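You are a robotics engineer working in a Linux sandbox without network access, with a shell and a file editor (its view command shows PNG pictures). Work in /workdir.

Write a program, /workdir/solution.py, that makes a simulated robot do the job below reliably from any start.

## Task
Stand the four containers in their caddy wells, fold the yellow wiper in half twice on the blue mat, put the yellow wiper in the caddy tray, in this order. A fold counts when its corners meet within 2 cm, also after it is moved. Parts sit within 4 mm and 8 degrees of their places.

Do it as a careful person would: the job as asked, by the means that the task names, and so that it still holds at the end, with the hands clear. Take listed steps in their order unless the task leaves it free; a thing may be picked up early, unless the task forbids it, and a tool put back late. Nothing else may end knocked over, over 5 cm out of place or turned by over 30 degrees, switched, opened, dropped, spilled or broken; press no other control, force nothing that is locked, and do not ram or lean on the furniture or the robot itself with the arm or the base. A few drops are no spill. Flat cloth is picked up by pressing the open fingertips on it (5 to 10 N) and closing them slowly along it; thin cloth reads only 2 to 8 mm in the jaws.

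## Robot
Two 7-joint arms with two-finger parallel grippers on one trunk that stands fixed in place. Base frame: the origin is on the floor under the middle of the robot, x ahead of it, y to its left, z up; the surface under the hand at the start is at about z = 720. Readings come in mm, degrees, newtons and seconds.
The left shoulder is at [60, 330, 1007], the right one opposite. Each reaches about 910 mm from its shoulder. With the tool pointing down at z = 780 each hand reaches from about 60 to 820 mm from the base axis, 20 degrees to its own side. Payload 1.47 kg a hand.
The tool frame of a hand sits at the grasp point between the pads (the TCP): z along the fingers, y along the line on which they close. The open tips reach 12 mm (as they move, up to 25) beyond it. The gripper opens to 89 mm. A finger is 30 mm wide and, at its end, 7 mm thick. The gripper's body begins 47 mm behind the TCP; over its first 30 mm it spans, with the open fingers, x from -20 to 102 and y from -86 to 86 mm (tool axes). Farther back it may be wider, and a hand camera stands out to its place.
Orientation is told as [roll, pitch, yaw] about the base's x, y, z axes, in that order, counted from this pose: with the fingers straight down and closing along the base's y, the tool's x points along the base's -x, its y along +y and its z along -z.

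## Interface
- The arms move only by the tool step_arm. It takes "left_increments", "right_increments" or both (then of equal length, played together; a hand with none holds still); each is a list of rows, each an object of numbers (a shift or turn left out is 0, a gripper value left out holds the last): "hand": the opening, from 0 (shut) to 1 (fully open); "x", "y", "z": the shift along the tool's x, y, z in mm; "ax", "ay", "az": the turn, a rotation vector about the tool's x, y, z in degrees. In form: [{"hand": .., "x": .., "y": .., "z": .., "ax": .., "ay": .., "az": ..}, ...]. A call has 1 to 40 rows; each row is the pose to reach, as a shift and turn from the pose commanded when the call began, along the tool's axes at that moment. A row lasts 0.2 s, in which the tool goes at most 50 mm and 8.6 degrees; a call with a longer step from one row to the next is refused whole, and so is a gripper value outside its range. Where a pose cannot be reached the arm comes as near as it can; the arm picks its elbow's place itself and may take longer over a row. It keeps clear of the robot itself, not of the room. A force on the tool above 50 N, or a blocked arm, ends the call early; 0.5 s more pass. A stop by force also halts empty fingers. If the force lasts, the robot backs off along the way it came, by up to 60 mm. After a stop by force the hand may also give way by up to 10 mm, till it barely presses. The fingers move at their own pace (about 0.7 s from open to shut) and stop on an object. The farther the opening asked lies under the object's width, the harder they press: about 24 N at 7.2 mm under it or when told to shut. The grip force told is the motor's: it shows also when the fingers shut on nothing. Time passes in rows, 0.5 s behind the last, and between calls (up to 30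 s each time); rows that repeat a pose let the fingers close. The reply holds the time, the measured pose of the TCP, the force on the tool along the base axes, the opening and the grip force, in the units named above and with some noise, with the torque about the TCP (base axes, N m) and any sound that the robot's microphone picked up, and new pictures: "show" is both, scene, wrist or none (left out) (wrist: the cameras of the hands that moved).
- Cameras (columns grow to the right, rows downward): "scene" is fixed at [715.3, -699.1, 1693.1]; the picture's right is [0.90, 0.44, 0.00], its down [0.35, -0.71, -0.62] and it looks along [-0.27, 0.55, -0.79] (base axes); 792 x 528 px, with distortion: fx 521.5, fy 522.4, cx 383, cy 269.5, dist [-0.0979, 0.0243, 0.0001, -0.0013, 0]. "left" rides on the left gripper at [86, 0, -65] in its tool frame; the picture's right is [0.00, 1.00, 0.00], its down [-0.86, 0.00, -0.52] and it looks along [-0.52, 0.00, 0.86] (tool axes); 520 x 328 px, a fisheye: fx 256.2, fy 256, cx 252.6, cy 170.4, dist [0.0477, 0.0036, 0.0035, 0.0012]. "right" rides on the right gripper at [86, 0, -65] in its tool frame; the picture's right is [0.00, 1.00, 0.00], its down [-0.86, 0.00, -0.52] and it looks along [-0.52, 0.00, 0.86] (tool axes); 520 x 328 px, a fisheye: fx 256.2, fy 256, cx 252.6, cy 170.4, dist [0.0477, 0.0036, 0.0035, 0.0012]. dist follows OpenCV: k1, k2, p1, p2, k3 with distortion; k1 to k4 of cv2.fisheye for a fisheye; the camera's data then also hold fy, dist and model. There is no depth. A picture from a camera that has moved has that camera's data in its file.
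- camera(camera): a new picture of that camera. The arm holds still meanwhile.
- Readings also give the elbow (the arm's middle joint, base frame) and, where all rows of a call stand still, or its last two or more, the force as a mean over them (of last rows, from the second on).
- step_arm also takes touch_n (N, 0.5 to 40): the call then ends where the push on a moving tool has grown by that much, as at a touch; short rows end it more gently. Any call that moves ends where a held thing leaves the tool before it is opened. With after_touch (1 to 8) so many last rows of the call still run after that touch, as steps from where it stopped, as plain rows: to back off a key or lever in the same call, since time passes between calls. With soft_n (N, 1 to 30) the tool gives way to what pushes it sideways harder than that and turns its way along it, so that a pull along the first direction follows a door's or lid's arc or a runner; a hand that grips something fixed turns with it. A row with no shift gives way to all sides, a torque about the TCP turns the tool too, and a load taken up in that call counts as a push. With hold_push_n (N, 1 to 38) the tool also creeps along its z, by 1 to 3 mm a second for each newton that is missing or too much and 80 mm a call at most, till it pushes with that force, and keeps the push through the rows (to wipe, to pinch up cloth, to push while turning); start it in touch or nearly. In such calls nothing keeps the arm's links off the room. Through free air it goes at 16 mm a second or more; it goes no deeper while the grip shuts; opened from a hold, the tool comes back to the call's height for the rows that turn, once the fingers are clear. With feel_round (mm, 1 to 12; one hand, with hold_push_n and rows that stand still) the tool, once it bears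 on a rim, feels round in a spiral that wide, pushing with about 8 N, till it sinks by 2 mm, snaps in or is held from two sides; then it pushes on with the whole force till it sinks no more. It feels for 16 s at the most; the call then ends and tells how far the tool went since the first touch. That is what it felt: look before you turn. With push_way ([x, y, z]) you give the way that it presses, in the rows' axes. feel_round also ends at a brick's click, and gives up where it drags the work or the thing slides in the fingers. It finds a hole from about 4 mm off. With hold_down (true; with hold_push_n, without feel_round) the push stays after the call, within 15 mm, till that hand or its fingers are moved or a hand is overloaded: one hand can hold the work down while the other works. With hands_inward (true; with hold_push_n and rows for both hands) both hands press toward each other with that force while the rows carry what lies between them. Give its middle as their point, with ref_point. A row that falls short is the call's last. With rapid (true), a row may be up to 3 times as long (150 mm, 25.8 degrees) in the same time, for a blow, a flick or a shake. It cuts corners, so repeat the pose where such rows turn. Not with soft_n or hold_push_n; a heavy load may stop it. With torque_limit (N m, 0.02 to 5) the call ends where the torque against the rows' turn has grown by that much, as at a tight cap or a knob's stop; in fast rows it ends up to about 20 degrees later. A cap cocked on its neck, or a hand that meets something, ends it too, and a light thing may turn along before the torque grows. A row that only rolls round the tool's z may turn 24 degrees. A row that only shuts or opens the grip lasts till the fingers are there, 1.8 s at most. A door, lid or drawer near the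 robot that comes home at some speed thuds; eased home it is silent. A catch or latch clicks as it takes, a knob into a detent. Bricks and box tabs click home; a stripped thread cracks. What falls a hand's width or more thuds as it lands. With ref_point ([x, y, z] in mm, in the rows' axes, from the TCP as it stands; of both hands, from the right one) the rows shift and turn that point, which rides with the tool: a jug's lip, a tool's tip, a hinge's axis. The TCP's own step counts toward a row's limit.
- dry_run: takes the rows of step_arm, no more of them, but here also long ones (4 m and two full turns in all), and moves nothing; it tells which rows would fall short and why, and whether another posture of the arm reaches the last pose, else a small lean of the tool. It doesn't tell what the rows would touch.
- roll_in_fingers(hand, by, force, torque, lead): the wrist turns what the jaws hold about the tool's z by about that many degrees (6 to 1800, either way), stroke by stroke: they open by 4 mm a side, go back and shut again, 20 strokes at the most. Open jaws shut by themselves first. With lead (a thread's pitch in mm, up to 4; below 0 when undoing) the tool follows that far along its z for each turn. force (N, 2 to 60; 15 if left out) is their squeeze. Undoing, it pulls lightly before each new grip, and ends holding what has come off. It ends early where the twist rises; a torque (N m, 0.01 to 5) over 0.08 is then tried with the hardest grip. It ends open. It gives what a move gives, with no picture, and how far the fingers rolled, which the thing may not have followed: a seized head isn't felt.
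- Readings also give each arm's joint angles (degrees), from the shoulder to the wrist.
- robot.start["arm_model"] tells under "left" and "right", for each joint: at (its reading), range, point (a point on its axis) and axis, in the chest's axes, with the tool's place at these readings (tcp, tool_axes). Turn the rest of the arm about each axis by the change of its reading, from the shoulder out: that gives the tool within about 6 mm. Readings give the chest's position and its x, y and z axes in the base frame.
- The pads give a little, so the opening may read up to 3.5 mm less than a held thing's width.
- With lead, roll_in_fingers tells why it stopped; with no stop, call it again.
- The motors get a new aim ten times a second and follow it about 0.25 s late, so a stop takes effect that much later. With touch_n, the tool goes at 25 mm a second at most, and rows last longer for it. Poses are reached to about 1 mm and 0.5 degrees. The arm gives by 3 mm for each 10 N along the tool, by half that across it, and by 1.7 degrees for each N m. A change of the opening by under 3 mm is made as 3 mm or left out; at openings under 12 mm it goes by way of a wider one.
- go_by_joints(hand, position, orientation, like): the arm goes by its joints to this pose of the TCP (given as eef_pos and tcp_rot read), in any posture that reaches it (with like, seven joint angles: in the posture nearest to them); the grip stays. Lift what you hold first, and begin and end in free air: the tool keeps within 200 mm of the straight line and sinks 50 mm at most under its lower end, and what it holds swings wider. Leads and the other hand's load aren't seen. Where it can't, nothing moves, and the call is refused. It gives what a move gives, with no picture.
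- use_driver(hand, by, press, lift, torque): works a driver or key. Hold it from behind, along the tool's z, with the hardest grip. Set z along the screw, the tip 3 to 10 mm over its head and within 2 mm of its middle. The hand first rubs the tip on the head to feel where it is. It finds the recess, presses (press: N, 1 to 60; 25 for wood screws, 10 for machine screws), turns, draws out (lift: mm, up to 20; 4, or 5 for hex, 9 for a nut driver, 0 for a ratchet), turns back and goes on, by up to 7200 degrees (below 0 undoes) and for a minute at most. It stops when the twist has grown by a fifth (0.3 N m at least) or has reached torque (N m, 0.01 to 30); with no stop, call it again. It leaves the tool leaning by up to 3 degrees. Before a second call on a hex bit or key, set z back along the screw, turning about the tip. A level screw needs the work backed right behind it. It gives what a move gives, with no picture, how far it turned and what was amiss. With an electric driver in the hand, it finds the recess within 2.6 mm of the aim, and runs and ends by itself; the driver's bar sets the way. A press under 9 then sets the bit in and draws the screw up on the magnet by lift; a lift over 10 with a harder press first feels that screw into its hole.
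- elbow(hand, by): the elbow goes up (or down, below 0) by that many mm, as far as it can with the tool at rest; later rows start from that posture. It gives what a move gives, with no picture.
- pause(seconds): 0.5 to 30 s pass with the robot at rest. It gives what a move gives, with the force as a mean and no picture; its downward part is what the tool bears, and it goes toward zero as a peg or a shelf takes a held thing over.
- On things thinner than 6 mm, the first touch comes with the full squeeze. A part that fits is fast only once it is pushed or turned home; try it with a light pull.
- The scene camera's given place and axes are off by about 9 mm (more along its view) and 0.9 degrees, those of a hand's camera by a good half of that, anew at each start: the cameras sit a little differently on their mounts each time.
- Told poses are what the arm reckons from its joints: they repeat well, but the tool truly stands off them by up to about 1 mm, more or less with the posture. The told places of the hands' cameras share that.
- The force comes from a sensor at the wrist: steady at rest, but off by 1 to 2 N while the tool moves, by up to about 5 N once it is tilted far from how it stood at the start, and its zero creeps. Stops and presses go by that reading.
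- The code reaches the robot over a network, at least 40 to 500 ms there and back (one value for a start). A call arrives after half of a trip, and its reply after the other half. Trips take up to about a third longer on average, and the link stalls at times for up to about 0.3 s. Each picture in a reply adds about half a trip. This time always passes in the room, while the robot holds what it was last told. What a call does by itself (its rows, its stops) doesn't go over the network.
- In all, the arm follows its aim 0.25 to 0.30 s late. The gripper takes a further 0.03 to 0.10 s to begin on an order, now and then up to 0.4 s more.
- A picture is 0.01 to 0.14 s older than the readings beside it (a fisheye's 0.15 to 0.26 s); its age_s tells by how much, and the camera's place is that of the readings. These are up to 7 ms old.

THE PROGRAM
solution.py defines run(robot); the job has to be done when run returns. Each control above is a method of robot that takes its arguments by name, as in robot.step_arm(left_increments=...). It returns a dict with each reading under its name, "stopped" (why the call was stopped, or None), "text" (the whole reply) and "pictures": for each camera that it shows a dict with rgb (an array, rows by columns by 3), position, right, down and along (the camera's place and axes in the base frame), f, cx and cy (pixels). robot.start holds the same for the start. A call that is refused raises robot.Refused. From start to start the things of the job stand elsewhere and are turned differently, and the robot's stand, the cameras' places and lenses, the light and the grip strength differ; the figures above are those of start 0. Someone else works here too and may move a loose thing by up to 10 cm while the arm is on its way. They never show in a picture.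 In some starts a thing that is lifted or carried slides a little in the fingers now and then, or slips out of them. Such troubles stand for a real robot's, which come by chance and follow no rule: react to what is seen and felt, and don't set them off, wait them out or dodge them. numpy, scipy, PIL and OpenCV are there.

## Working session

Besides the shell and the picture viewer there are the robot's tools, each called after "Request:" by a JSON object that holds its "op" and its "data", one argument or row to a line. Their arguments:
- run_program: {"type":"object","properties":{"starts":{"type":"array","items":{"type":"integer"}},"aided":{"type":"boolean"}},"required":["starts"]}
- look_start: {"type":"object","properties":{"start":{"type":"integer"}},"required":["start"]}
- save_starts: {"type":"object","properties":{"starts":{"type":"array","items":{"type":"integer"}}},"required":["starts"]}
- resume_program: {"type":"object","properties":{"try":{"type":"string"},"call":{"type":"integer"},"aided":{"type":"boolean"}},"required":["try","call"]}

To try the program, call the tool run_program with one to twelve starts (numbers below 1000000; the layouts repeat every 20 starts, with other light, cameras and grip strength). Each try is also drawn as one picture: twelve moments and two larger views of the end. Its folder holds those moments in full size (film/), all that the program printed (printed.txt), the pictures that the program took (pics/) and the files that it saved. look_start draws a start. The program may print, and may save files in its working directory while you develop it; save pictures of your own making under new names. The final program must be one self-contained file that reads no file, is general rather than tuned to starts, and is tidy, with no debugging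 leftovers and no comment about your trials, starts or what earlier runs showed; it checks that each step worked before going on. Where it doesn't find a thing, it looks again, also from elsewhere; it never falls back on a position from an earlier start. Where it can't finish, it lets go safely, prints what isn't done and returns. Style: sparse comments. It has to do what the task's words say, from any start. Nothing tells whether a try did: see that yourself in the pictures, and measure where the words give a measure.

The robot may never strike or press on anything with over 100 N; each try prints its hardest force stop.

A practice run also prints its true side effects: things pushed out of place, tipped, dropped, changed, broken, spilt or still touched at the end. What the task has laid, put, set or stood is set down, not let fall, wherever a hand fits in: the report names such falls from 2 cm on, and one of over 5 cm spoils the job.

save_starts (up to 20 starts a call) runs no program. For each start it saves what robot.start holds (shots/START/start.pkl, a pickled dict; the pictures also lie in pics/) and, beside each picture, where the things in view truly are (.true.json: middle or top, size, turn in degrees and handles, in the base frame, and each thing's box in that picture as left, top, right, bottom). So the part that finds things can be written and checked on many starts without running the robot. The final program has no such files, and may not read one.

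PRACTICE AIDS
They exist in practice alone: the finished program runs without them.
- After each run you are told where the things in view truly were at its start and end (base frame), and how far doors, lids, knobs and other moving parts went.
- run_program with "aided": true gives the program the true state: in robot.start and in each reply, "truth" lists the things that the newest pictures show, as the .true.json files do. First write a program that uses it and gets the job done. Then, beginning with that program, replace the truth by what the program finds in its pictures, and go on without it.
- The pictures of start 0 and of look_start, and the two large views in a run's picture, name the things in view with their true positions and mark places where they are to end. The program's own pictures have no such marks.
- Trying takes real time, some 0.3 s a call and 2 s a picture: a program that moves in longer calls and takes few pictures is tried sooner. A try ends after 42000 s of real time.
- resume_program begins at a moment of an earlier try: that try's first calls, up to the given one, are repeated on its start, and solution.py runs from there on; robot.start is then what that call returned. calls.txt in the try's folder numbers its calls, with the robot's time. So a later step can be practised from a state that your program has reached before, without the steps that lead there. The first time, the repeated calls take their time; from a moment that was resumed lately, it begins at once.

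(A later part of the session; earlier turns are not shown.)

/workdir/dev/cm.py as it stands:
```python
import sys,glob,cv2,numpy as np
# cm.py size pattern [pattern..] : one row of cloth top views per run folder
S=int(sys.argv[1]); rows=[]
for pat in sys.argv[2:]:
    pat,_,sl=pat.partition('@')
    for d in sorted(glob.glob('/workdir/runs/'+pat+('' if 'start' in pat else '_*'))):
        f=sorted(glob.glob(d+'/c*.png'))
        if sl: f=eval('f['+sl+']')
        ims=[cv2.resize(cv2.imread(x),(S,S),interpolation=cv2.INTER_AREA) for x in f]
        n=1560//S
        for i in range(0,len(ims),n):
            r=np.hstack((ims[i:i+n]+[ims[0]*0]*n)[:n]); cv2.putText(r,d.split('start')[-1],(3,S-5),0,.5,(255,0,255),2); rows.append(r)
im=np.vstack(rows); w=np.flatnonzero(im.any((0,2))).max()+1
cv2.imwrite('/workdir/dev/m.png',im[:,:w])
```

```bash
cd /workdir; sed -n '/CLOTH/,$p' runs/115_start2/log.txt | cut -c1-170; python3 dev/cm.py 330 115_start2
```

```text
CLOTH 4 300.80 528.93 [ 470.5 -440.6    0.1]
  T v46 run [[585,-83,721],[602,-179,734],[393,-183,721],[498,-63,721]] d [98,209,159,89,216,156] 0.31
ROUND 0 area 0.30 t 305.40 [([497.0, -65.0], 68, 0.79), ([377.0, -225.0], -140, 0.64)] False
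  press {'left': (2.3, 745.4), 'right': (2.9, 746.4)}
  stretch 202.09 3.60 -0.35
  T hang [[431,91,772],[493,-79,788],[431,-75,1018],[440,117,1034]] d [182,238,193,263,297,319] 0.09
  way -1 -1
  T v47 run [[626,115,721],[626,-84,737],[344,-74,722],[353,117,721]] d [200,283,191,273,339,339] 0.74
ROUND 1 area 0.72 t 352.20 [([626.0, 116.0], 44, 1.0), ([633.0, -84.0], -12, 0.73)] False
  press {'left': (2.3, 745.2), 'right': (9.6, 747.8)}
  T v48 run [[636,105,721],[632,-78,742],[351,-76,723],[353,121,721]] d [184,282,197,283,338,343] 0.73
ROUND 2 area 0.71 t 382.30 [([632.0, 106.0], 42, 1.0), ([473.0, -117.0], -87, 0.0)] False
  press {'left': (2.3, 745.3), 'right': (5.6, 750.0)}
  stretch 254.45 1.05 0.15
  T hang [[504,145,1050],[532,-85,908],[510,-121,921],[472,-34,825]] d [272,44,135,289,296,114] 0.16
  way 1 1
  T v49 run [[675,115,721],[538,-119,721],[550,-193,721],[429,-39,721]] d [271,75,196,290,332,135] 0.57
  T v50 run [[675,115,721],[538,-119,721],[550,-193,721],[429,-39,721]] d [271,75,196,290,332,135] 0.57
ROUND 3 area 0.54 t 431.10 [([672.0, 110.0], 55, 0.68), ([433.0, -37.0], 167, 1.0)] False
  press {'left': (2.3, 743.8), 'right': (2.3, 746.8)}
  stretch 263.21 2.85 0.20
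  T hang [[495,143,1039],[463,121,809],[493,-113,766],[489,-141,1042]] d [233,240,277,284,374,352] 0.13
  way 1 -1
  T v51 run [[644,134,725],[437,123,751],[385,-111,722],[651,-150,746]] d [209,241,270,285,357,347] 0.79
ROUND 4 area 0.78 t 480.00 [([663.0, -22.0], -13, 0.0), ([387.0, -110.0], -141, 1.0)] False
  press {'left': (4.8, 746.3), 'right': (2.9, 746.7)}
  stretch 269.38 1.45 0.20
  T hang [[461,113,900],[471,-8,806],[503,-142,1046],[566,78,956]] d [154,277,246,124,297,197] 0.19
  way 1 1
  T v52 run [[501,147,730],[400,-5,723],[659,-125,742],[581,73,721]] d [183,286,214,109,315,197] 0.67
  midline? 287.10 [224.2 196.5] [564.4  75.  151.5 196.2   8.  180.  180.    0.    0. ]
ROUND 5 area 0.66 t 531.90 [([403.0, -5.0], -161, 1.0), ([663.0, -126.0], -57, 0.76)] False
  press {'left': (0.0, 745.4), 'right': (2.9, 746.8)}
  press {'left': (6.4, 745.7)}
  T v53 run [[482,125,730],[412,-23,721],[654,-120,750],[575,65,721]] d [164,262,203,111,300,185] 0.60
ROUND 6 area 0.59 t 572.00 [([655.0, 91.0], 1, 0.0), ([657.0, -128.0], -73, 0.7)] False
  press {'left': (6.0, 748.4), 'right': (2.9, 746.6)}
  stretch 205.44 1.80 -0.00
  T hang [[518,90,859],[486,5,818],[502,-115,1061],[549,77,947]] d [100,271,228,94,288,161] 0.15
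  way 1 1
  T v54 run [[490,128,721],[426,41,721],[678,-91,738],[622,89,721]] d [108,285,189,138,289,202] 0.56
  T v55 run [[490,128,721],[426,41,721],[678,-91,738],[622,89,721]] d [108,285,189,138,289,202] 0.56
ROUND 7 area 0.54 t 620.00 [([429.0, 43.0], -162, 1.0), ([676.0, -97.0], -70, 0.53)] False
  press {'left': (0.0, 745.5), 'right': (2.9, 747.0)}
  press {'left': (7.2, 745.6)}
  T v56 run [[481,120,721],[415,36,721],[662,-93,741],[619,87,721]] d [107,279,186,142,280,210] 0.56
ROUND 8 area 0.55 t 663.80 [([500.0, 192.0], 115, 0.68), ([617.0, -71.0], -119, 0.0)] False
  press {'left': (3.2, 745.7), 'right': (8.5, 747.6)}
  T v57 run [[483,118,721],[422,39,721],[654,-98,734],[619,85,721]] d [100,270,187,140,276,202] 0.54
ROUND 9 area 0.52 t 694.90 [([504.0, 188.0], 111, 0.27), ([675.0, -14.0], -3, 0.0)] False
  press {'left': (6.0, 745.9), 'right': (6.8, 748.8)}
  stretch 244.78 1.75 0.25
  T hang [[476,98,1004],[474,81,917],[505,-144,958],[531,-50,831]] d [89,231,160,234,248,167] 0.16
  way 1 1
TROUBLE the wiper does not lie flat 738.60
  DUMP  None []
     left [657.  142.4 899.7 254.2   0.    0. ] [  1.   35.8  22.7  80.9 -14.3  66.2  99.8] [ 270.   305.9 1216. ] 33.50
     right [ 657.6 -143.2  900.1  139.8    0.1    0. ] [-118.2  -65.1   98.3   76.9   63.8   88.1   27.3] [ 233.  -118.  1124.2] 34.10
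RESULT False 749.40
wall 1839.04
```

View /workdir/dev/m.png

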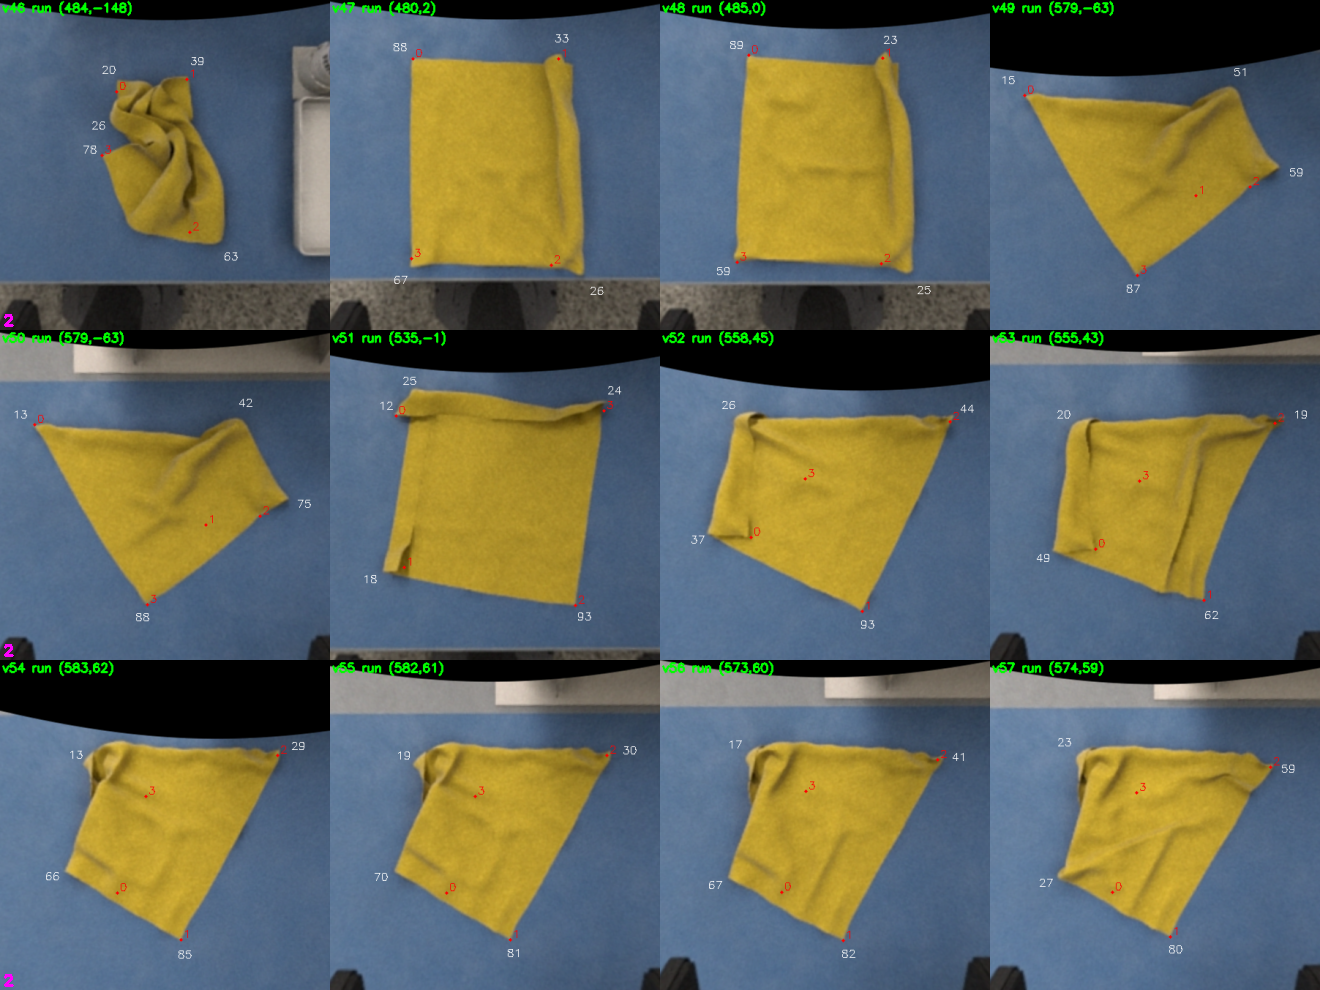

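```bash
cd /workdir; for s in 3 7; do echo == $s; sed -n '/CLOTH/,$p' runs/115_start$s/log.txt | grep -vE "T hang|DUMP|^     " | cut -c1-170; done; python3 dev/cm.py 260 115_start3 115_start7
```

```text
== 3
CLOTH 4 245.30 479.88 [ 419.3 -389.1   -0.1]
  T v47 run [[469,-35,721],[539,-48,736],[379,-173,722],[384,-20,721]] d [73,204,153,86,165,158] 0.29
ROUND 0 area 0.28 t 249.00 [([545.0, -48.0], -1, 0.58), ([393.0, -214.0], -104, 0.53)] False
  press {'left': (5.9, 746.1), 'right': (3.1, 745.9)}
  T v48 run [[476,-35,721],[543,-39,738],[377,-176,721],[383,-21,721]] d [69,216,155,94,172,162] 0.29
ROUND 1 area 0.28 t 277.50 [([476.0, 10.0], -269, 0.0), ([329.0, -107.0], 179, 0.32)] False
  press {'left': (6.8, 752.4), 'right': (6.8, 745.9)}
  SHORT stopped in row 4 (right hand): the arm was blocked (arm near the robot's body); the commanded pose is now the measured one [[482, -10, 763, 272, -6, -10], [345, -
TROUBLE the wiper slipped out 292.90
  T v49 run [[502,-24,721],[568,-19,723],[374,-171,721],[351,-25,721]] d [66,246,148,151,195,217] 0.37
ROUND 2 area 0.35 t 305.30 None False
  press {'left': (5.3, 747.7)}
  T v50 run [[518,82,721],[525,129,721],[500,114,724],[422,123,721]] d [48,29,79,104,37,103] 0.23
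  T v51 run [[518,82,721],[525,129,721],[500,114,724],[422,123,721]] d [48,29,79,104,37,103] 0.23
ROUND 3 area 0.22 t 346.20 None False
  press {'left': (8.1, 754.7)}
  T v52 run [[488,155,721],[533,216,721],[519,199,721],[415,183,721]] d [76,22,105,78,54,123] 0.24
  T v53 run [[488,155,721],[533,216,721],[519,199,721],[415,183,721]] d [76,22,105,78,54,123] 0.24
ROUND 4 area 0.23 t 388.60 [([569.0, 304.0], 26, 0.71), ([488.0, 157.0], -67, 1.0)] False
  press {'left': (5.3, 746.4), 'right': (2.8, 746.7)}
  T v54 run [[489,156,721],[537,219,721],[521,198,721],[414,184,721]] d [79,26,108,80,53,128] 0.24
ROUND 5 area 0.22 t 414.30 None False
  press {'left': (9.3, 750.9)}
  T v55 run [[501,164,722],[538,218,721],[541,193,724],[419,173,721]] d [65,25,124,82,49,127] 0.23
  T v56 run [[501,164,722],[538,218,721],[541,193,724],[419,173,721]] d [65,25,124,82,49,127] 0.23
ROUND 6 area 0.22 t 451.70 [([581.0, 315.0], 35, 0.8), ([411.0, 175.0], -139, 1.0)] False
  press {'left': (4.3, 746.6), 'right': (5.3, 745.9)}
  T v57 run [[507,165,722],[538,212,721],[556,196,724],[424,175,721]] d [56,24,134,84,58,120] 0.22
ROUND 7 area 0.20 t 476.40 None False
  press {'left': (10.5, 754.5)}
  T v58 run [[501,158,723],[533,214,721],[552,198,722],[411,170,721]] d [65,25,144,91,65,130] 0.24
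  T v59 run [[501,158,723],[533,214,721],[552,198,722],[411,170,721]] d [65,25,144,91,65,130] 0.24
ROUND 8 area 0.22 t 514.20 [([587.0, 303.0], 20, 0.43), ([409.0, 169.0], -129, 1.0)] False
  press {'left': (4.3, 746.2), 'right': (6.5, 746.1)}
  T v60 run [[506,156,722],[536,208,721],[559,193,723],[422,170,721]] d [60,28,139,85,65,120] 0.23
ROUND 9 area 0.22 t 538.40 [([586.0, 297.0], 18, 0.27), ([398.0, 227.0], -173, 0.14)] False
  press {'left': (5.6, 746.4), 'right': (8.1, 747.2)}
TROUBLE the wiper does not lie flat 558.40
RESULT False 570.70
wall 1523.60
== 7
CLOTH 4 259.80 479.65 [ 420.3 -338.7   -0. ]
  T v50 run [[494,-26,721],[547,-91,743],[344,-120,721],[435,29,721]] d [87,206,175,81,177,166] 0.31
ROUND 0 area 0.30 t 263.50 [([435.0, 27.0], 73, 0.79), ([339.0, -155.0], -126, 0.67)] False
  press {'left': (2.3, 746.3), 'right': (3.3, 746.2)}
  T v51 run [[494,-26,721],[548,-92,742],[344,-133,721],[437,31,723]] d [88,209,189,81,184,167] 0.31
ROUND 1 area 0.29 t 289.80 [([434.0, 30.0], 70, 0.91), ([553.0, -93.0], -31, 0.5)] False
  SHORT left hand : row 3 (row 3: the arm would meet the other arm; short by 12.0 mm and 0.0 degrees) [[425, 19, 808, 250, 0, 0], [538, -84, 797, 149, 0, 0]] t 294.50
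TROUBLE a move ended early (out of reach) 294.50
  T v52 run [[494,-26,721],[548,-92,742],[344,-133,721],[437,31,723]] d [88,209,189,81,184,167] 0.31
ROUND 2 area 0.29 t 307.40 [([535.0, 8.0], 39, 0.13), ([423.0, -135.0], -65, 0.0)] False
  press {'left': (3.3, 748.0), 'right': (7.6, 747.6)}
  stretch 251.84 0.50 -0.45
  way 1 1
  T v53 run [[574,117,754],[466,-110,721],[598,-166,721],[443,1,721]] d [254,143,228,178,286,113] 0.45
  T v54 run [[574,117,754],[466,-110,721],[598,-166,721],[443,1,721]] d [254,143,228,178,286,113] 0.45
ROUND 3 area 0.42 t 365.40 [([445.0, 3.0], 171, 1.0), ([631.0, -168.0], -49, 0.0)] False
  press {'left': (2.3, 746.0), 'right': (9.9, 748.3)}
  T v55 run [[574,107,751],[464,-106,721],[585,-169,721],[440,-5,724]] d [242,136,219,177,278,104] 0.44
ROUND 4 area 0.41 t 389.60 [([612.0, 120.0], 41, 0.14), ([441.0, -3.0], 174, 1.0)] False
  press {'left': (3.3, 747.2), 'right': (2.3, 745.8)}
  stretch 193.74 3.30 0.05
  way -1 -1
  T v56 run [[281,109,721],[529,84,721],[513,-94,721],[278,-96,721]] d [249,179,235,205,308,309] 0.77
ROUND 5 area 0.75 t 422.90 [([277.0, 151.0], 136, 0.44), ([565.0, 130.0], 35, 1.0)] False
  press {'left': (4.3, 745.8), 'right': (7.3, 746.8)}
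  T v57 run [[285,106,721],[528,87,721],[518,-81,721],[282,-90,721]] d [244,168,236,196,299,303] 0.73
ROUND 6 area 0.70 t 449.70 [([547.0, -83.0], -47, 1.0), ([281.0, -84.0], -139, 0.88)] False
  press {'left': (6.3, 746.2), 'right': (0.0, 746.0)}
  press {'right': (6.9, 746.3)}
  T v58 run [[282,89,721],[528,86,721],[530,-85,721],[304,-109,721]] d [246,171,227,199,303,297] 0.72
ROUND 7 area 0.70 t 487.40 [([498.0, 144.0], 76, 0.0), ([557.0, -88.0], -40, 0.82)] False
  press {'left': (2.6, 747.3), 'right': (3.6, 746.0)}
  stretch 204.95 1.50 -0.00
  way 1 1
  T v59 run [[415,110,721],[580,120,722],[596,-100,721],[364,-55,721]] d [165,221,236,173,277,278] 0.67
ROUND 8 area 0.65 t 524.50 [([412.0, 168.0], 131, 0.72), ([364.0, -51.0], -148, 1.0)] False
  press {'left': (5.9, 746.4), 'right': (8.2, 746.4)}
  T v60 run [[410,111,721],[579,120,721],[584,-102,721],[373,-22,721]] d [169,222,226,138,275,250] 0.66
ROUND 9 area 0.64 t 550.70 [([599.0, 163.0], 70, 0.0), ([607.0, -111.0], -57, 0.71)] False
  press {'left': (2.3, 749.0), 'right': (3.6, 746.1)}
  stretch 238.91 2.65 -0.05
  way 1 1
TROUBLE the wiper does not lie flat 584.70
RESULT False 591.70
wall 1504.79
```

View /workdir/dev/m.png

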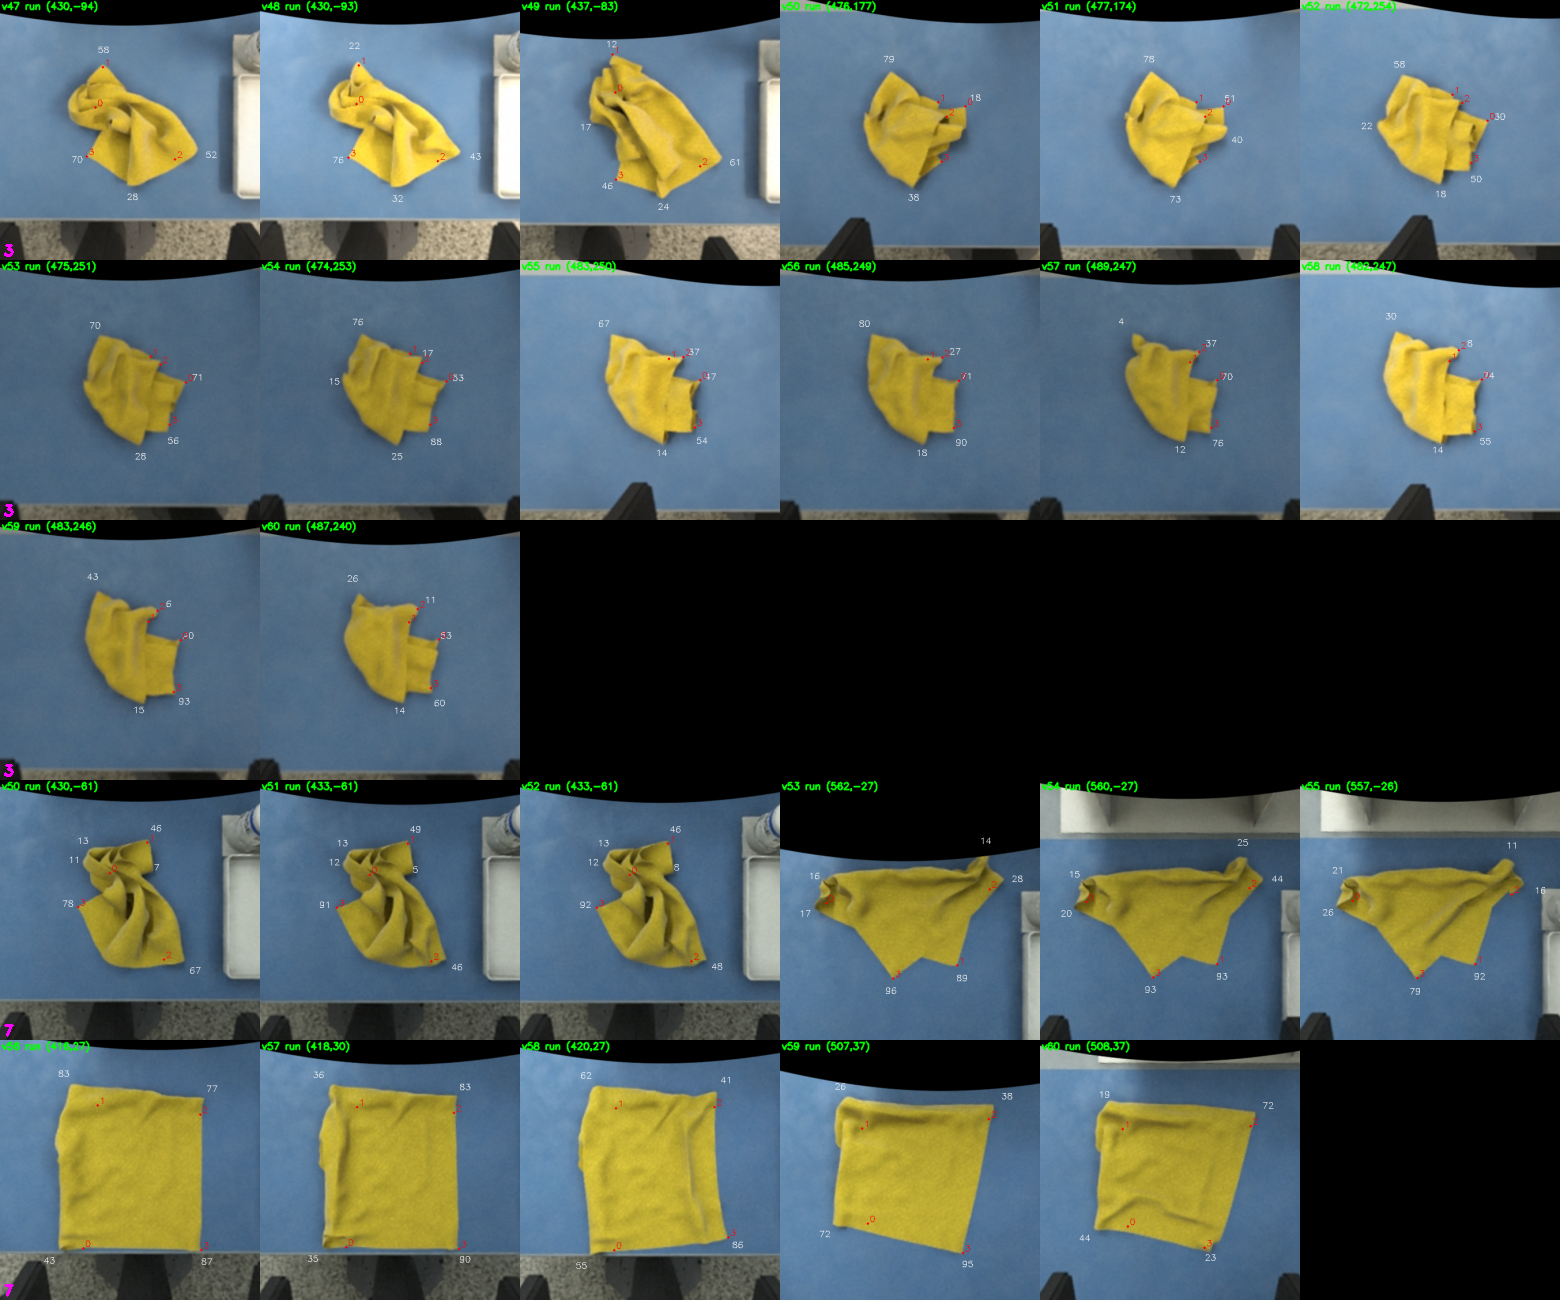

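```bash
cd /workdir; for s in 8 13; do echo == $s; sed -n '/CLOTH/,$p' runs/115_start$s/log.txt | grep -vE "T hang|T v|DUMP|^     " | cut -c1-150; done; python3 dev/cm.py 260 115_start8 115_start13
```

```text
== 8
CLOTH 4 338.70 429.69 [ 367.9 -291.3    0.1]
ROUND 0 area 0.28 t 342.60 [([441.0, 122.0], 65, 0.71), ([340.0, -56.0], -123, 0.58)] False
  press {'left': (2.4, 747.0), 'right': (3.2, 744.9)}
ROUND 1 area 0.26 t 364.10 [([522.0, 97.0], 37, 0.0), ([391.0, -34.0], -67, 0.0)] False
  press {'left': (7.6, 755.3), 'right': (2.4, 745.8)}
ROUND 2 area 0.27 t 385.90 [([567.0, 31.0], -9, 0.71), ([328.0, -1.0], -184, 0.0)] False
  press {'left': (3.2, 745.4), 'right': (3.2, 746.2)}
  stretch 247.32 1.55 0.05
  way 1 1
ROUND 3 area 0.53 t 431.50 [([438.0, 191.0], 118, 0.57), ([377.0, -88.0], -141, 1.0)] False
  press {'left': (8.4, 747.0), 'right': (2.4, 744.7)}
ROUND 4 area 0.52 t 453.00 [([533.0, 173.0], 82, 0.49), ([375.0, -87.0], -141, 1.0)] False
  press {'left': (3.6, 747.4), 'right': (2.4, 745.2)}
  stretch 297.38 1.45 -0.00
  way -1 -1
ROUND 5 area 0.49 t 489.40 [([483.0, 77.0], 24, 0.94), ([275.0, -105.0], -116, 0.77)] False
  press {'left': (8.0, 749.3), 'right': (2.4, 744.9)}
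ROUND 6 area 0.48 t 509.80 [([336.0, 232.0], 76, 0.63), ([390.0, -41.0], -60, 0.0)] False
  press {'left': (1.6, 749.8), 'right': (3.6, 745.3)}
  stretch 281.92 1.55 -0.05
  way 1 1
ROUND 7 area 0.50 t 554.70 [([431.0, 180.0], 131, 0.74), ([434.0, -121.0], -126, 0.59)] False
  press {'left': (8.8, 747.1), 'right': (3.6, 745.8)}
ROUND 8 area 0.48 t 580.80 [([537.0, 178.0], 50, 0.58), ([561.0, -124.0], -55, 0.72)] False
  press {'left': (3.2, 746.6), 'right': (2.8, 744.4)}
  stretch 277.23 1.65 -0.10
  way 1 1
ROUND 9 area 0.48 t 618.70 None True
  press {'left': (3.2, 747.2)}
TROUBLE the wiper does not lie flat 648.40
RESULT False 654.70
wall 1554.46
== 13
CLOTH 4 261.20 629.57 [ 569.3 -339.9   -0.2]
ROUND 0 area 0.28 t 264.90 [([590.0, 22.0], 104, 0.59), ([596.0, -176.0], -100, 0.47)] False
  press {'left': (2.2, 747.7), 'right': (3.3, 745.5)}
  stretch 208.50 1.60 -0.30
  way 1 1
ROUND 1 area 0.69 t 305.60 [([468.0, 75.0], 145, 0.9), ([528.0, -180.0], -119, 0.92)] False
  press {'left': (3.3, 746.9), 'right': (0.0, 745.1)}
  press {'right': (4.8, 745.7)}
ROUND 2 area 0.70 t 339.10 [([702.0, 125.0], 97, 0.44), ([492.0, -71.0], -170, 0.0)] False
  press {'left': (10.4, 748.5), 'right': (5.9, 745.8)}
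ROUND 3 area 0.70 t 365.10 [([569.0, 77.0], -260, 0.0), ([739.0, -126.0], -30, 0.33)] False
  press {'left': (4.8, 748.6), 'right': (6.7, 746.3)}
  stretch 249.93 0.90 -0.10
  way 1 1
  midline? 292.66 [205.9 154.7] [694.3 -27.3  66.  177.9   8.  180.  180.    0.    0. ]
ROUND 4 area 0.53 t 412.60 [([680.0, 204.0], 96, 0.45), ([527.0, -45.0], -166, 1.0)] False
  press {'left': (3.3, 747.6), 'right': (0.0, 745.1)}
  press {'right': (2.2, 745.6)}
  stretch 255.65 2.20 0.15
  way -1 -1
ROUND 5 area 0.89 t 457.50 [([726.0, 111.0], 44, 1.0), ([696.0, -181.0], -72, 0.0)] False
  press {'left': (0.0, 747.9), 'right': (5.2, 746.1)}
  press {'left': (5.5, 748.4)}
ROUND 6 area 0.89 t 497.30 [([471.0, 149.0], 127, 0.51), ([440.0, -142.0], -139, 0.86)] False
  press {'left': (5.5, 747.3), 'right': (6.7, 745.7)}
ROUND 7 area 0.91 t 521.90 [([638.0, 117.0], 82, 0.0), ([715.0, -146.0], -9, 0.0)] False
  press {'left': (5.5, 748.0), 'right': (6.3, 746.3)}
  stretch 251.60 1.55 -0.15
  way 1 1
  midline? 290.49 [290.7 240.4] [644.6  11.1  67.6 262.7   8.  180.  180.    0.    0. ]
ROUND 8 area 0.82 t 561.80 [([564.0, 202.0], 114, 0.76), ([454.0, -67.0], -152, 1.0)] False
  press {'left': (5.5, 747.7), 'right': (5.5, 746.1)}
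ROUND 9 area 0.80 t 589.40 [([656.0, 160.0], 67, 0.0), ([702.0, -180.0], -76, 0.81)] False
  press {'left': (5.5, 747.9), 'right': (2.2, 745.6)}
  stretch 319.85 1.20 -0.10
  way 1 1
TROUBLE the wiper does not lie flat 624.90
RESULT False 633.50
wall 1581.38
```

View /workdir/dev/m.png

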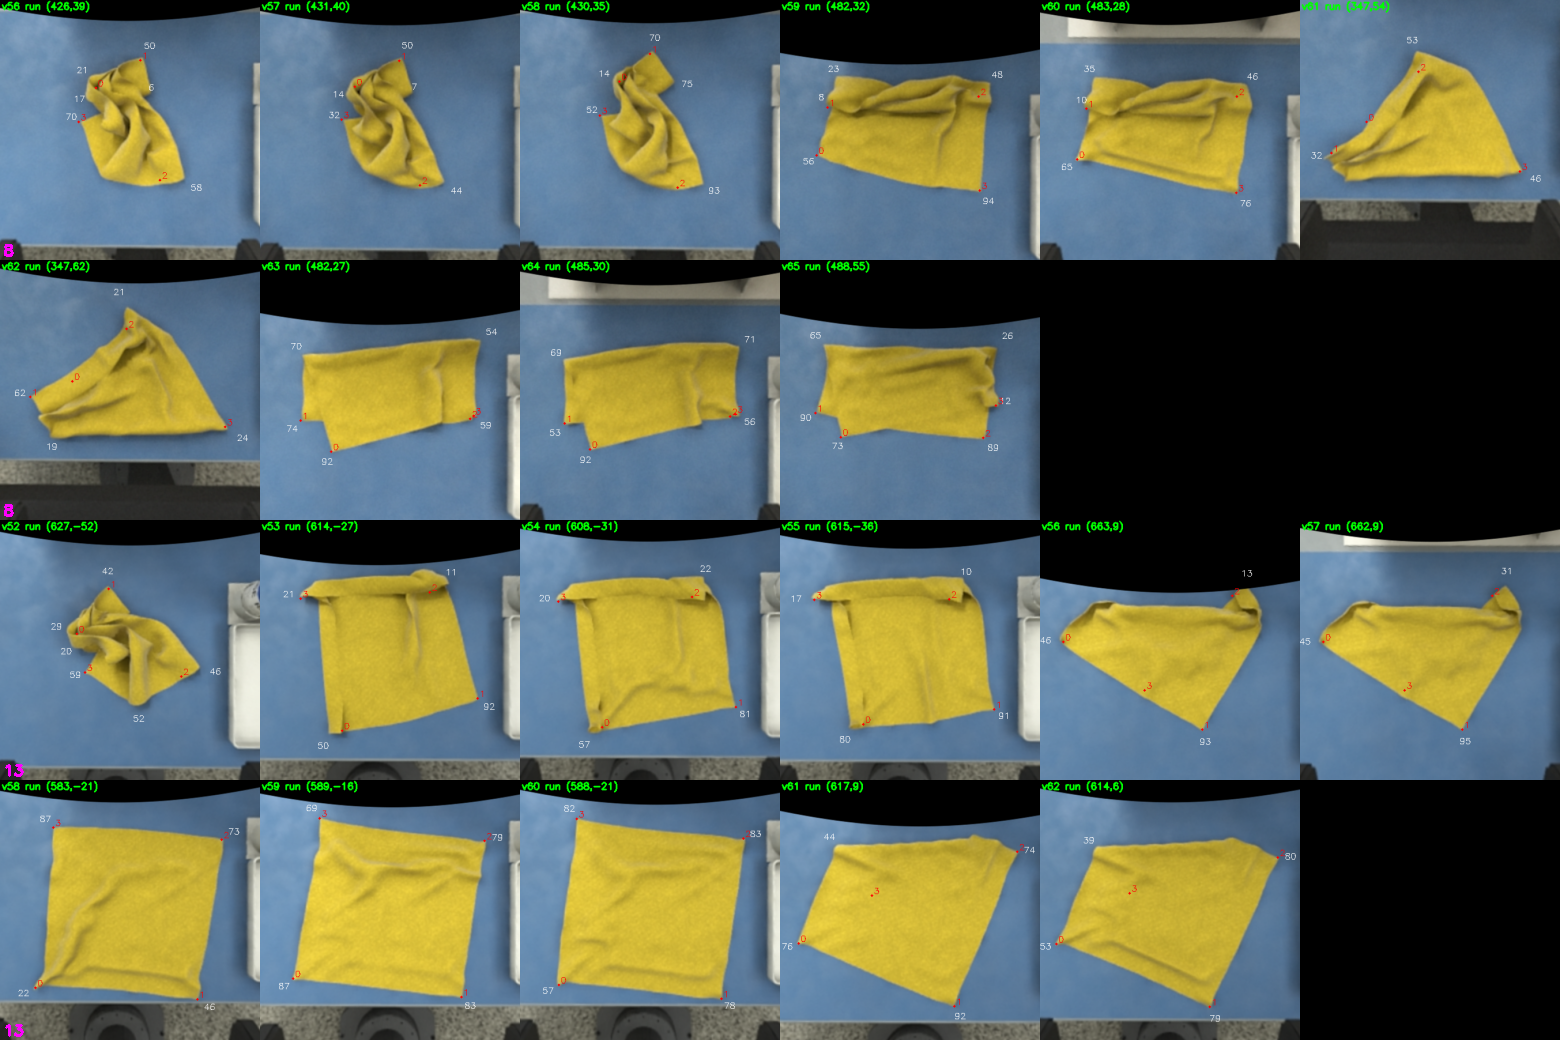

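```bash
cd /workdir; for s in 0 5 1 12 14; do echo == $s; sed -n '/FLAT/,$p' runs/115_start$s/log.txt | cut -c1-200; done; grep -A3 "TROUBLE the wiper slipped" runs/115_start3/log.txt | cut -c1-400; cat dev/vm.py; ls runs/115_start0/v*.pkl | tail -6; ls runs/115_start5/v*.pkl | tail -9
```

```text
== 0
FLAT 695.40
  press {'left': (4.3, 746.6), 'right': (2.3, 746.1)}
  T fold hang [[463,-60,739],[452,-57,741],[454,237,741],[458,233,741]] d [12,294,6,293,297,290] 0.08
  T v94 second [[288,158,721],[295,160,731],[582,221,722],[576,221,721]] d [12,294,6,295,301,288] 0.51
  rect [451.2 121.5] 11.92 [297.  146.5]
  press {'right': (4.0, 746.9)}
  T pinched right [[299,141,721],[305,145,731],[588,199,722],[583,200,721]] d [12,288,5,290,295,284] 0.46
  press {'left': (10.9, 747.8)}
  T pinched left [[314,161,721],[323,164,731],[570,209,723],[567,209,721]] d [14,251,4,258,260,248] 0.43
  T fold hang [[433,172,726],[415,192,759],[440,187,747],[443,168,725]] d [43,28,29,11,27,50] 0.08
  T overhang [[239,226,665],[242,281,719],[256,282,691],[243,214,663]] d [77,31,75,13,64,87] 0.23
  SHORT left hand : row 3 (row 3: the arm would meet the robot's body; short by 9.0 mm and 0.0 degrees) [[265, 268, 756, 271, 0, 0], [372, 147, 754, 89, -4, 30]] t 768.80
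TROUBLE a move ended early (out of reach) 768.80
  DUMP  None ["left hand out of reach, approached as far as the arm can: row 3 (row 3: the arm would meet the robot's body; short by 9.0 mm and 0.0 degrees)"]
     left [264.8 267.8 756.2 270.8  -0.1   0.3] [-147.4   20.4  154.3  179.7  -25.5   20.4  123.2] [  23.   380.  1298.1] 0.00
     right [372.5 146.9 754.4  88.9  -4.3  29.8] [-98.9 -63.2 126.8  79.3  66.6  90.9 106.7] [ 144.   -63.8 1111. ] 4.00
RESULT False 780.30
wall 1871.71
== 5
FLAT 330.50
  press {'left': (3.9, 746.1), 'right': (3.9, 746.7)}
  T fold hang [[552,153,742],[521,-133,754],[498,-134,742],[548,152,743]] d [288,26,290,4,292,286] 0.09
  T v47 second [[580,140,723],[289,75,721],[296,73,732],[578,138,725]] d [298,13,289,3,292,296] 0.52
  rect [448.9  39.2] 12.32 [295.5 146.5]
  press {'right': (6.3, 747.0)}
  T pinched right [[586,114,723],[302,52,721],[309,50,733],[584,113,724]] d [291,14,282,2,284,289] 0.45
  press {'left': (7.5, 749.4)}
  T pinched left [[564,126,723],[320,80,721],[325,78,731],[560,125,725]] d [248,11,240,5,244,244] 0.42
  T fold hang [[438,100,749],[433,105,757],[414,102,767],[434,104,760]] d [11,22,21,12,30,3] 0.09
  T overhang [[245,184,703],[247,190,709],[248,191,732],[252,194,711]] d [9,23,22,15,30,7] 0.22
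  T bent [-4.2  0.5  1.1] [[267,179,679],[268,186,685],[263,187,690],[269,191,690]] d [9,7,7,16,14,7] 0.20
  T v51 is_square [[318,96,721],[321,98,722],[322,99,725],[330,107,721]] d [4,3,12,16,6,13] 0.25
  rect [393.7  31.6] -0.63 [140.5 147.5]
  PACKET size [140.5 147.5] diagonal 134.37 true ([[0, 0, 0, 0], [6, 3, 1, -10], [1, 2, 5, 1]], 16)
TROUBLE the wiper is not in view 449.10
  DUMP  None []
     left [379.4  47.5 785.3 134.1   0.    0. ] [ 42.9  10.8  -1.4 138.    0.6  31.2  -4.9] [ 139.   257.9 1285.1] 88.80
     right [ 400.4 -248.   979.3  179.7   -0.3   -0.2] [-41.1 -35.5  45.7 136.5  26.1  72.2  -9.7] [ -20.9 -209.1 1267. ] 88.80
RESULT False 459.10
wall 1176.30
== 1
FLAT 523.90
  press {'left': (2.6, 745.9), 'right': (2.6, 745.9)}
  T fold hang [[462,-149,741],[498,-146,754],[476,137,742],[451,139,740]] d [38,284,25,288,286,289] 0.10
  T v54 second [[246,77,726],[238,73,721],[528,138,721],[531,137,723]] d [10,297,4,291,289,300] 0.51
  rect [400.   37.4] 11.62 [294.5 145.5]
  press {'right': (3.8, 746.5)}
  T pinched right [[261,60,727],[254,55,721],[529,121,721],[531,119,723]] d [10,283,3,276,275,284] 0.45
TROUBLE a move ended early (stopped in row 3 (left hand): the force on the tool passed its limit at 64 N (the readings are from after the stop) (hand on the other arm); the commanded pose is now the m
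  DUMP  stopped in row 3 (left hand): the force on the tool passed its limit at 64 N (the readings are from after the stop) (hand on the other arm); the commanded pose is now the measured one ['stops 
     left [399.5  82.3 776.7 280.1  -5.9   1.5] [-11.4  13.4  44.  143.9 -15.8  22.  146. ] [ 169.8  315.2 1283. ] 52.50
     right [415.4 -19.8 747.3 100.8   0.2   0.2] [-78.4 -46.  118.2 123.5  57.9  48.3  81.5] [  60.   -97.  1193.1] 3.80
RESULT False 586.50
wall 1491.15
== 12
FLAT 419.60
  press {'left': (2.5, 746.3), 'right': (2.5, 746.3)}
  T fold hang [[592,127,739],[609,123,750],[637,-168,738],[613,-165,737]] d [21,293,24,293,298,288] 0.08
  T v56 second [[685,230,724],[678,229,721],[387,170,724],[395,174,725]] d [8,297,9,295,304,288] 0.52
  rect [549.4 131.1] 11.33 [298.5 145.5]
  press {'right': (7.8, 749.2)}
  T pinched right [[686,215,724],[679,215,721],[395,156,724],[403,161,725]] d [8,290,9,288,297,281] 0.48
TROUBLE a move ended early (out of reach) 472.00
  DUMP  None []
     left [548.3 179.6 777.4 280.   -4.6   2.2] [ -5.6  24.4  21.7 122.9 -10.8  30.8 123.3] [ 227.  327. 1254.] 51.50
     right [561.7  76.5 746.9 100.8   1.8   0.6] [-102.7  -74.7  113.1   73.6   66.    74.    89.9] [ 169.9  -60.  1065. ] 4.00
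  SHORT right hand : row 1 (row 1: the arm can't take that pose from this posture; short by 0.0 mm and 5.0 degrees) [[546, 184, 765, 281, -3, 1], [563, 68, 738, 100, 7, 1]] t 479.00
  SHORT stopped in row 3 (right hand): the held thing left the tool; the commanded pose is now the measured one [[546, 179, 840, 281, -4, 1], [559, 64, 814, 99, 7, 3]] t 480.60
RESULT False 487.10
wall 1251.57
== 14
FLAT 430.20
  press {'left': (2.6, 746.1), 'right': (3.8, 746.5)}
  T fold hang [[406,258,742],[409,254,748],[407,-39,740],[400,-35,740]] d [8,293,8,293,297,289] 0.08
  T v55 second [[534,237,726],[530,237,725],[240,177,726],[248,180,732]] d [4,296,10,292,300,288] 0.51
  rect [399.8 136.9] 11.43 [296.5 145.5]
  press {'right': (6.7, 747.0)}
  T pinched right [[537,220,727],[533,221,726],[250,157,726],[257,161,732]] d [4,290,10,286,294,283] 0.47
TROUBLE a move ended early (stopped in row 3 (left hand): the force on the tool passed its limit at 62 N (the readings are from after the stop) (hand on the other arm); the commanded pose is now the m
  DUMP  stopped in row 3 (left hand): the force on the tool passed its limit at 62 N (the readings are from after the stop) (hand on the other arm); the commanded pose is now the measured one ['stops 
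     left [397.1 184.8 778.4 280.6  -4.3   0.8] [-69.4 -32.3  97.  148.   60.1  41.1  79.1] [  52.1  160.  1250.9] 51.50
     right [414.3  82.7 747.2 100.3   1.5   0.4] [ 14.4  41.8  38.9 107.4 -37.3  45.6 153.7] [ 270.  -241.8 1198.2] 6.10
RESULT False 495.50
wall 1297.86
TROUBLE the wiper slipped out 292.90
  DUMP  stopped in row 4 (right hand): the arm was blocked (arm near the robot's body); the commanded pose is now the measured one ['stops so far: 1', "stopped in row 4 (right hand): the arm was blocked (arm near the robot's body); the commanded pose is now the measured one"]
     left [481.5  -9.6 762.7 272.3  -6.4 -10. ] [ 21.2  33.9  15.5 107.3   3.5  44.1 123.7] [ 247.   242.1 1221.8] 3.70
     right [ 344.9 -111.   766.5  178.5    9.9   -7.3] [-71.8  -5.7 116.8 160.5  30.1   5.6  16.8] [  88.1 -265.9 1295.9] 3.10
import sys,glob,pickle,cv2,numpy as np
# vm.py run:n,n run:n ...
ims=[]
for a in sys.argv[1:]:
    r,ns=a.split(':')
    run=sorted(glob.glob('/workdir/runs/'+r+('' if 'start' in r else '_*')))[0]
    for n in ns.split(','):
        f=glob.glob(run+'/v%03d_*.pkl'%int(n))
        if not f: continue
        f=f[0]
        im=cv2.resize(pickle.load(open(f,'rb'))[0]['rgb'][...,::-1],(390,246),interpolation=cv2.INTER_AREA)
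        cv2.putText(im,r+' '+f.split('/')[-1][:-4],(3,14),0,.5,(0,0,255),1); ims.append(im)
c=min(4,len(ims))
while len(ims)%c: ims.append(ims[0]*0)
cv2.imwrite('/workdir/dev/m.png',np.vstack([np.hstack(ims[i:i+c]) for i in range(0,len(ims),c)]))
runs/115_start0/v091_right.pkl
runs/115_start0/v092_right.pkl
runs/115_start0/v093_right.pkl
runs/115_start0/v094_right.pkl
runs/115_start0/v095_left.pkl
runs/115_start0/v096_left.pkl
runs/115_start5/v045_right.pkl
runs/115_start5/v046_right.pkl
runs/115_start5/v047_right.pkl
runs/115_start5/v048_left.pkl
runs/115_start5/v049_left.pkl
runs/115_start5/v050_left.pkl
runs/115_start5/v051_right.pkl
runs/115_start5/v052_left.pkl
runs/115_start5/v053_left.pkl
```

```bash
cd /workdir; python3 dev/vm.py 115_start0:94,95,96 115_start5:47,48,49,50,51,52,53 115_start1:55 115_start14:56
```

```text
(no output)
```

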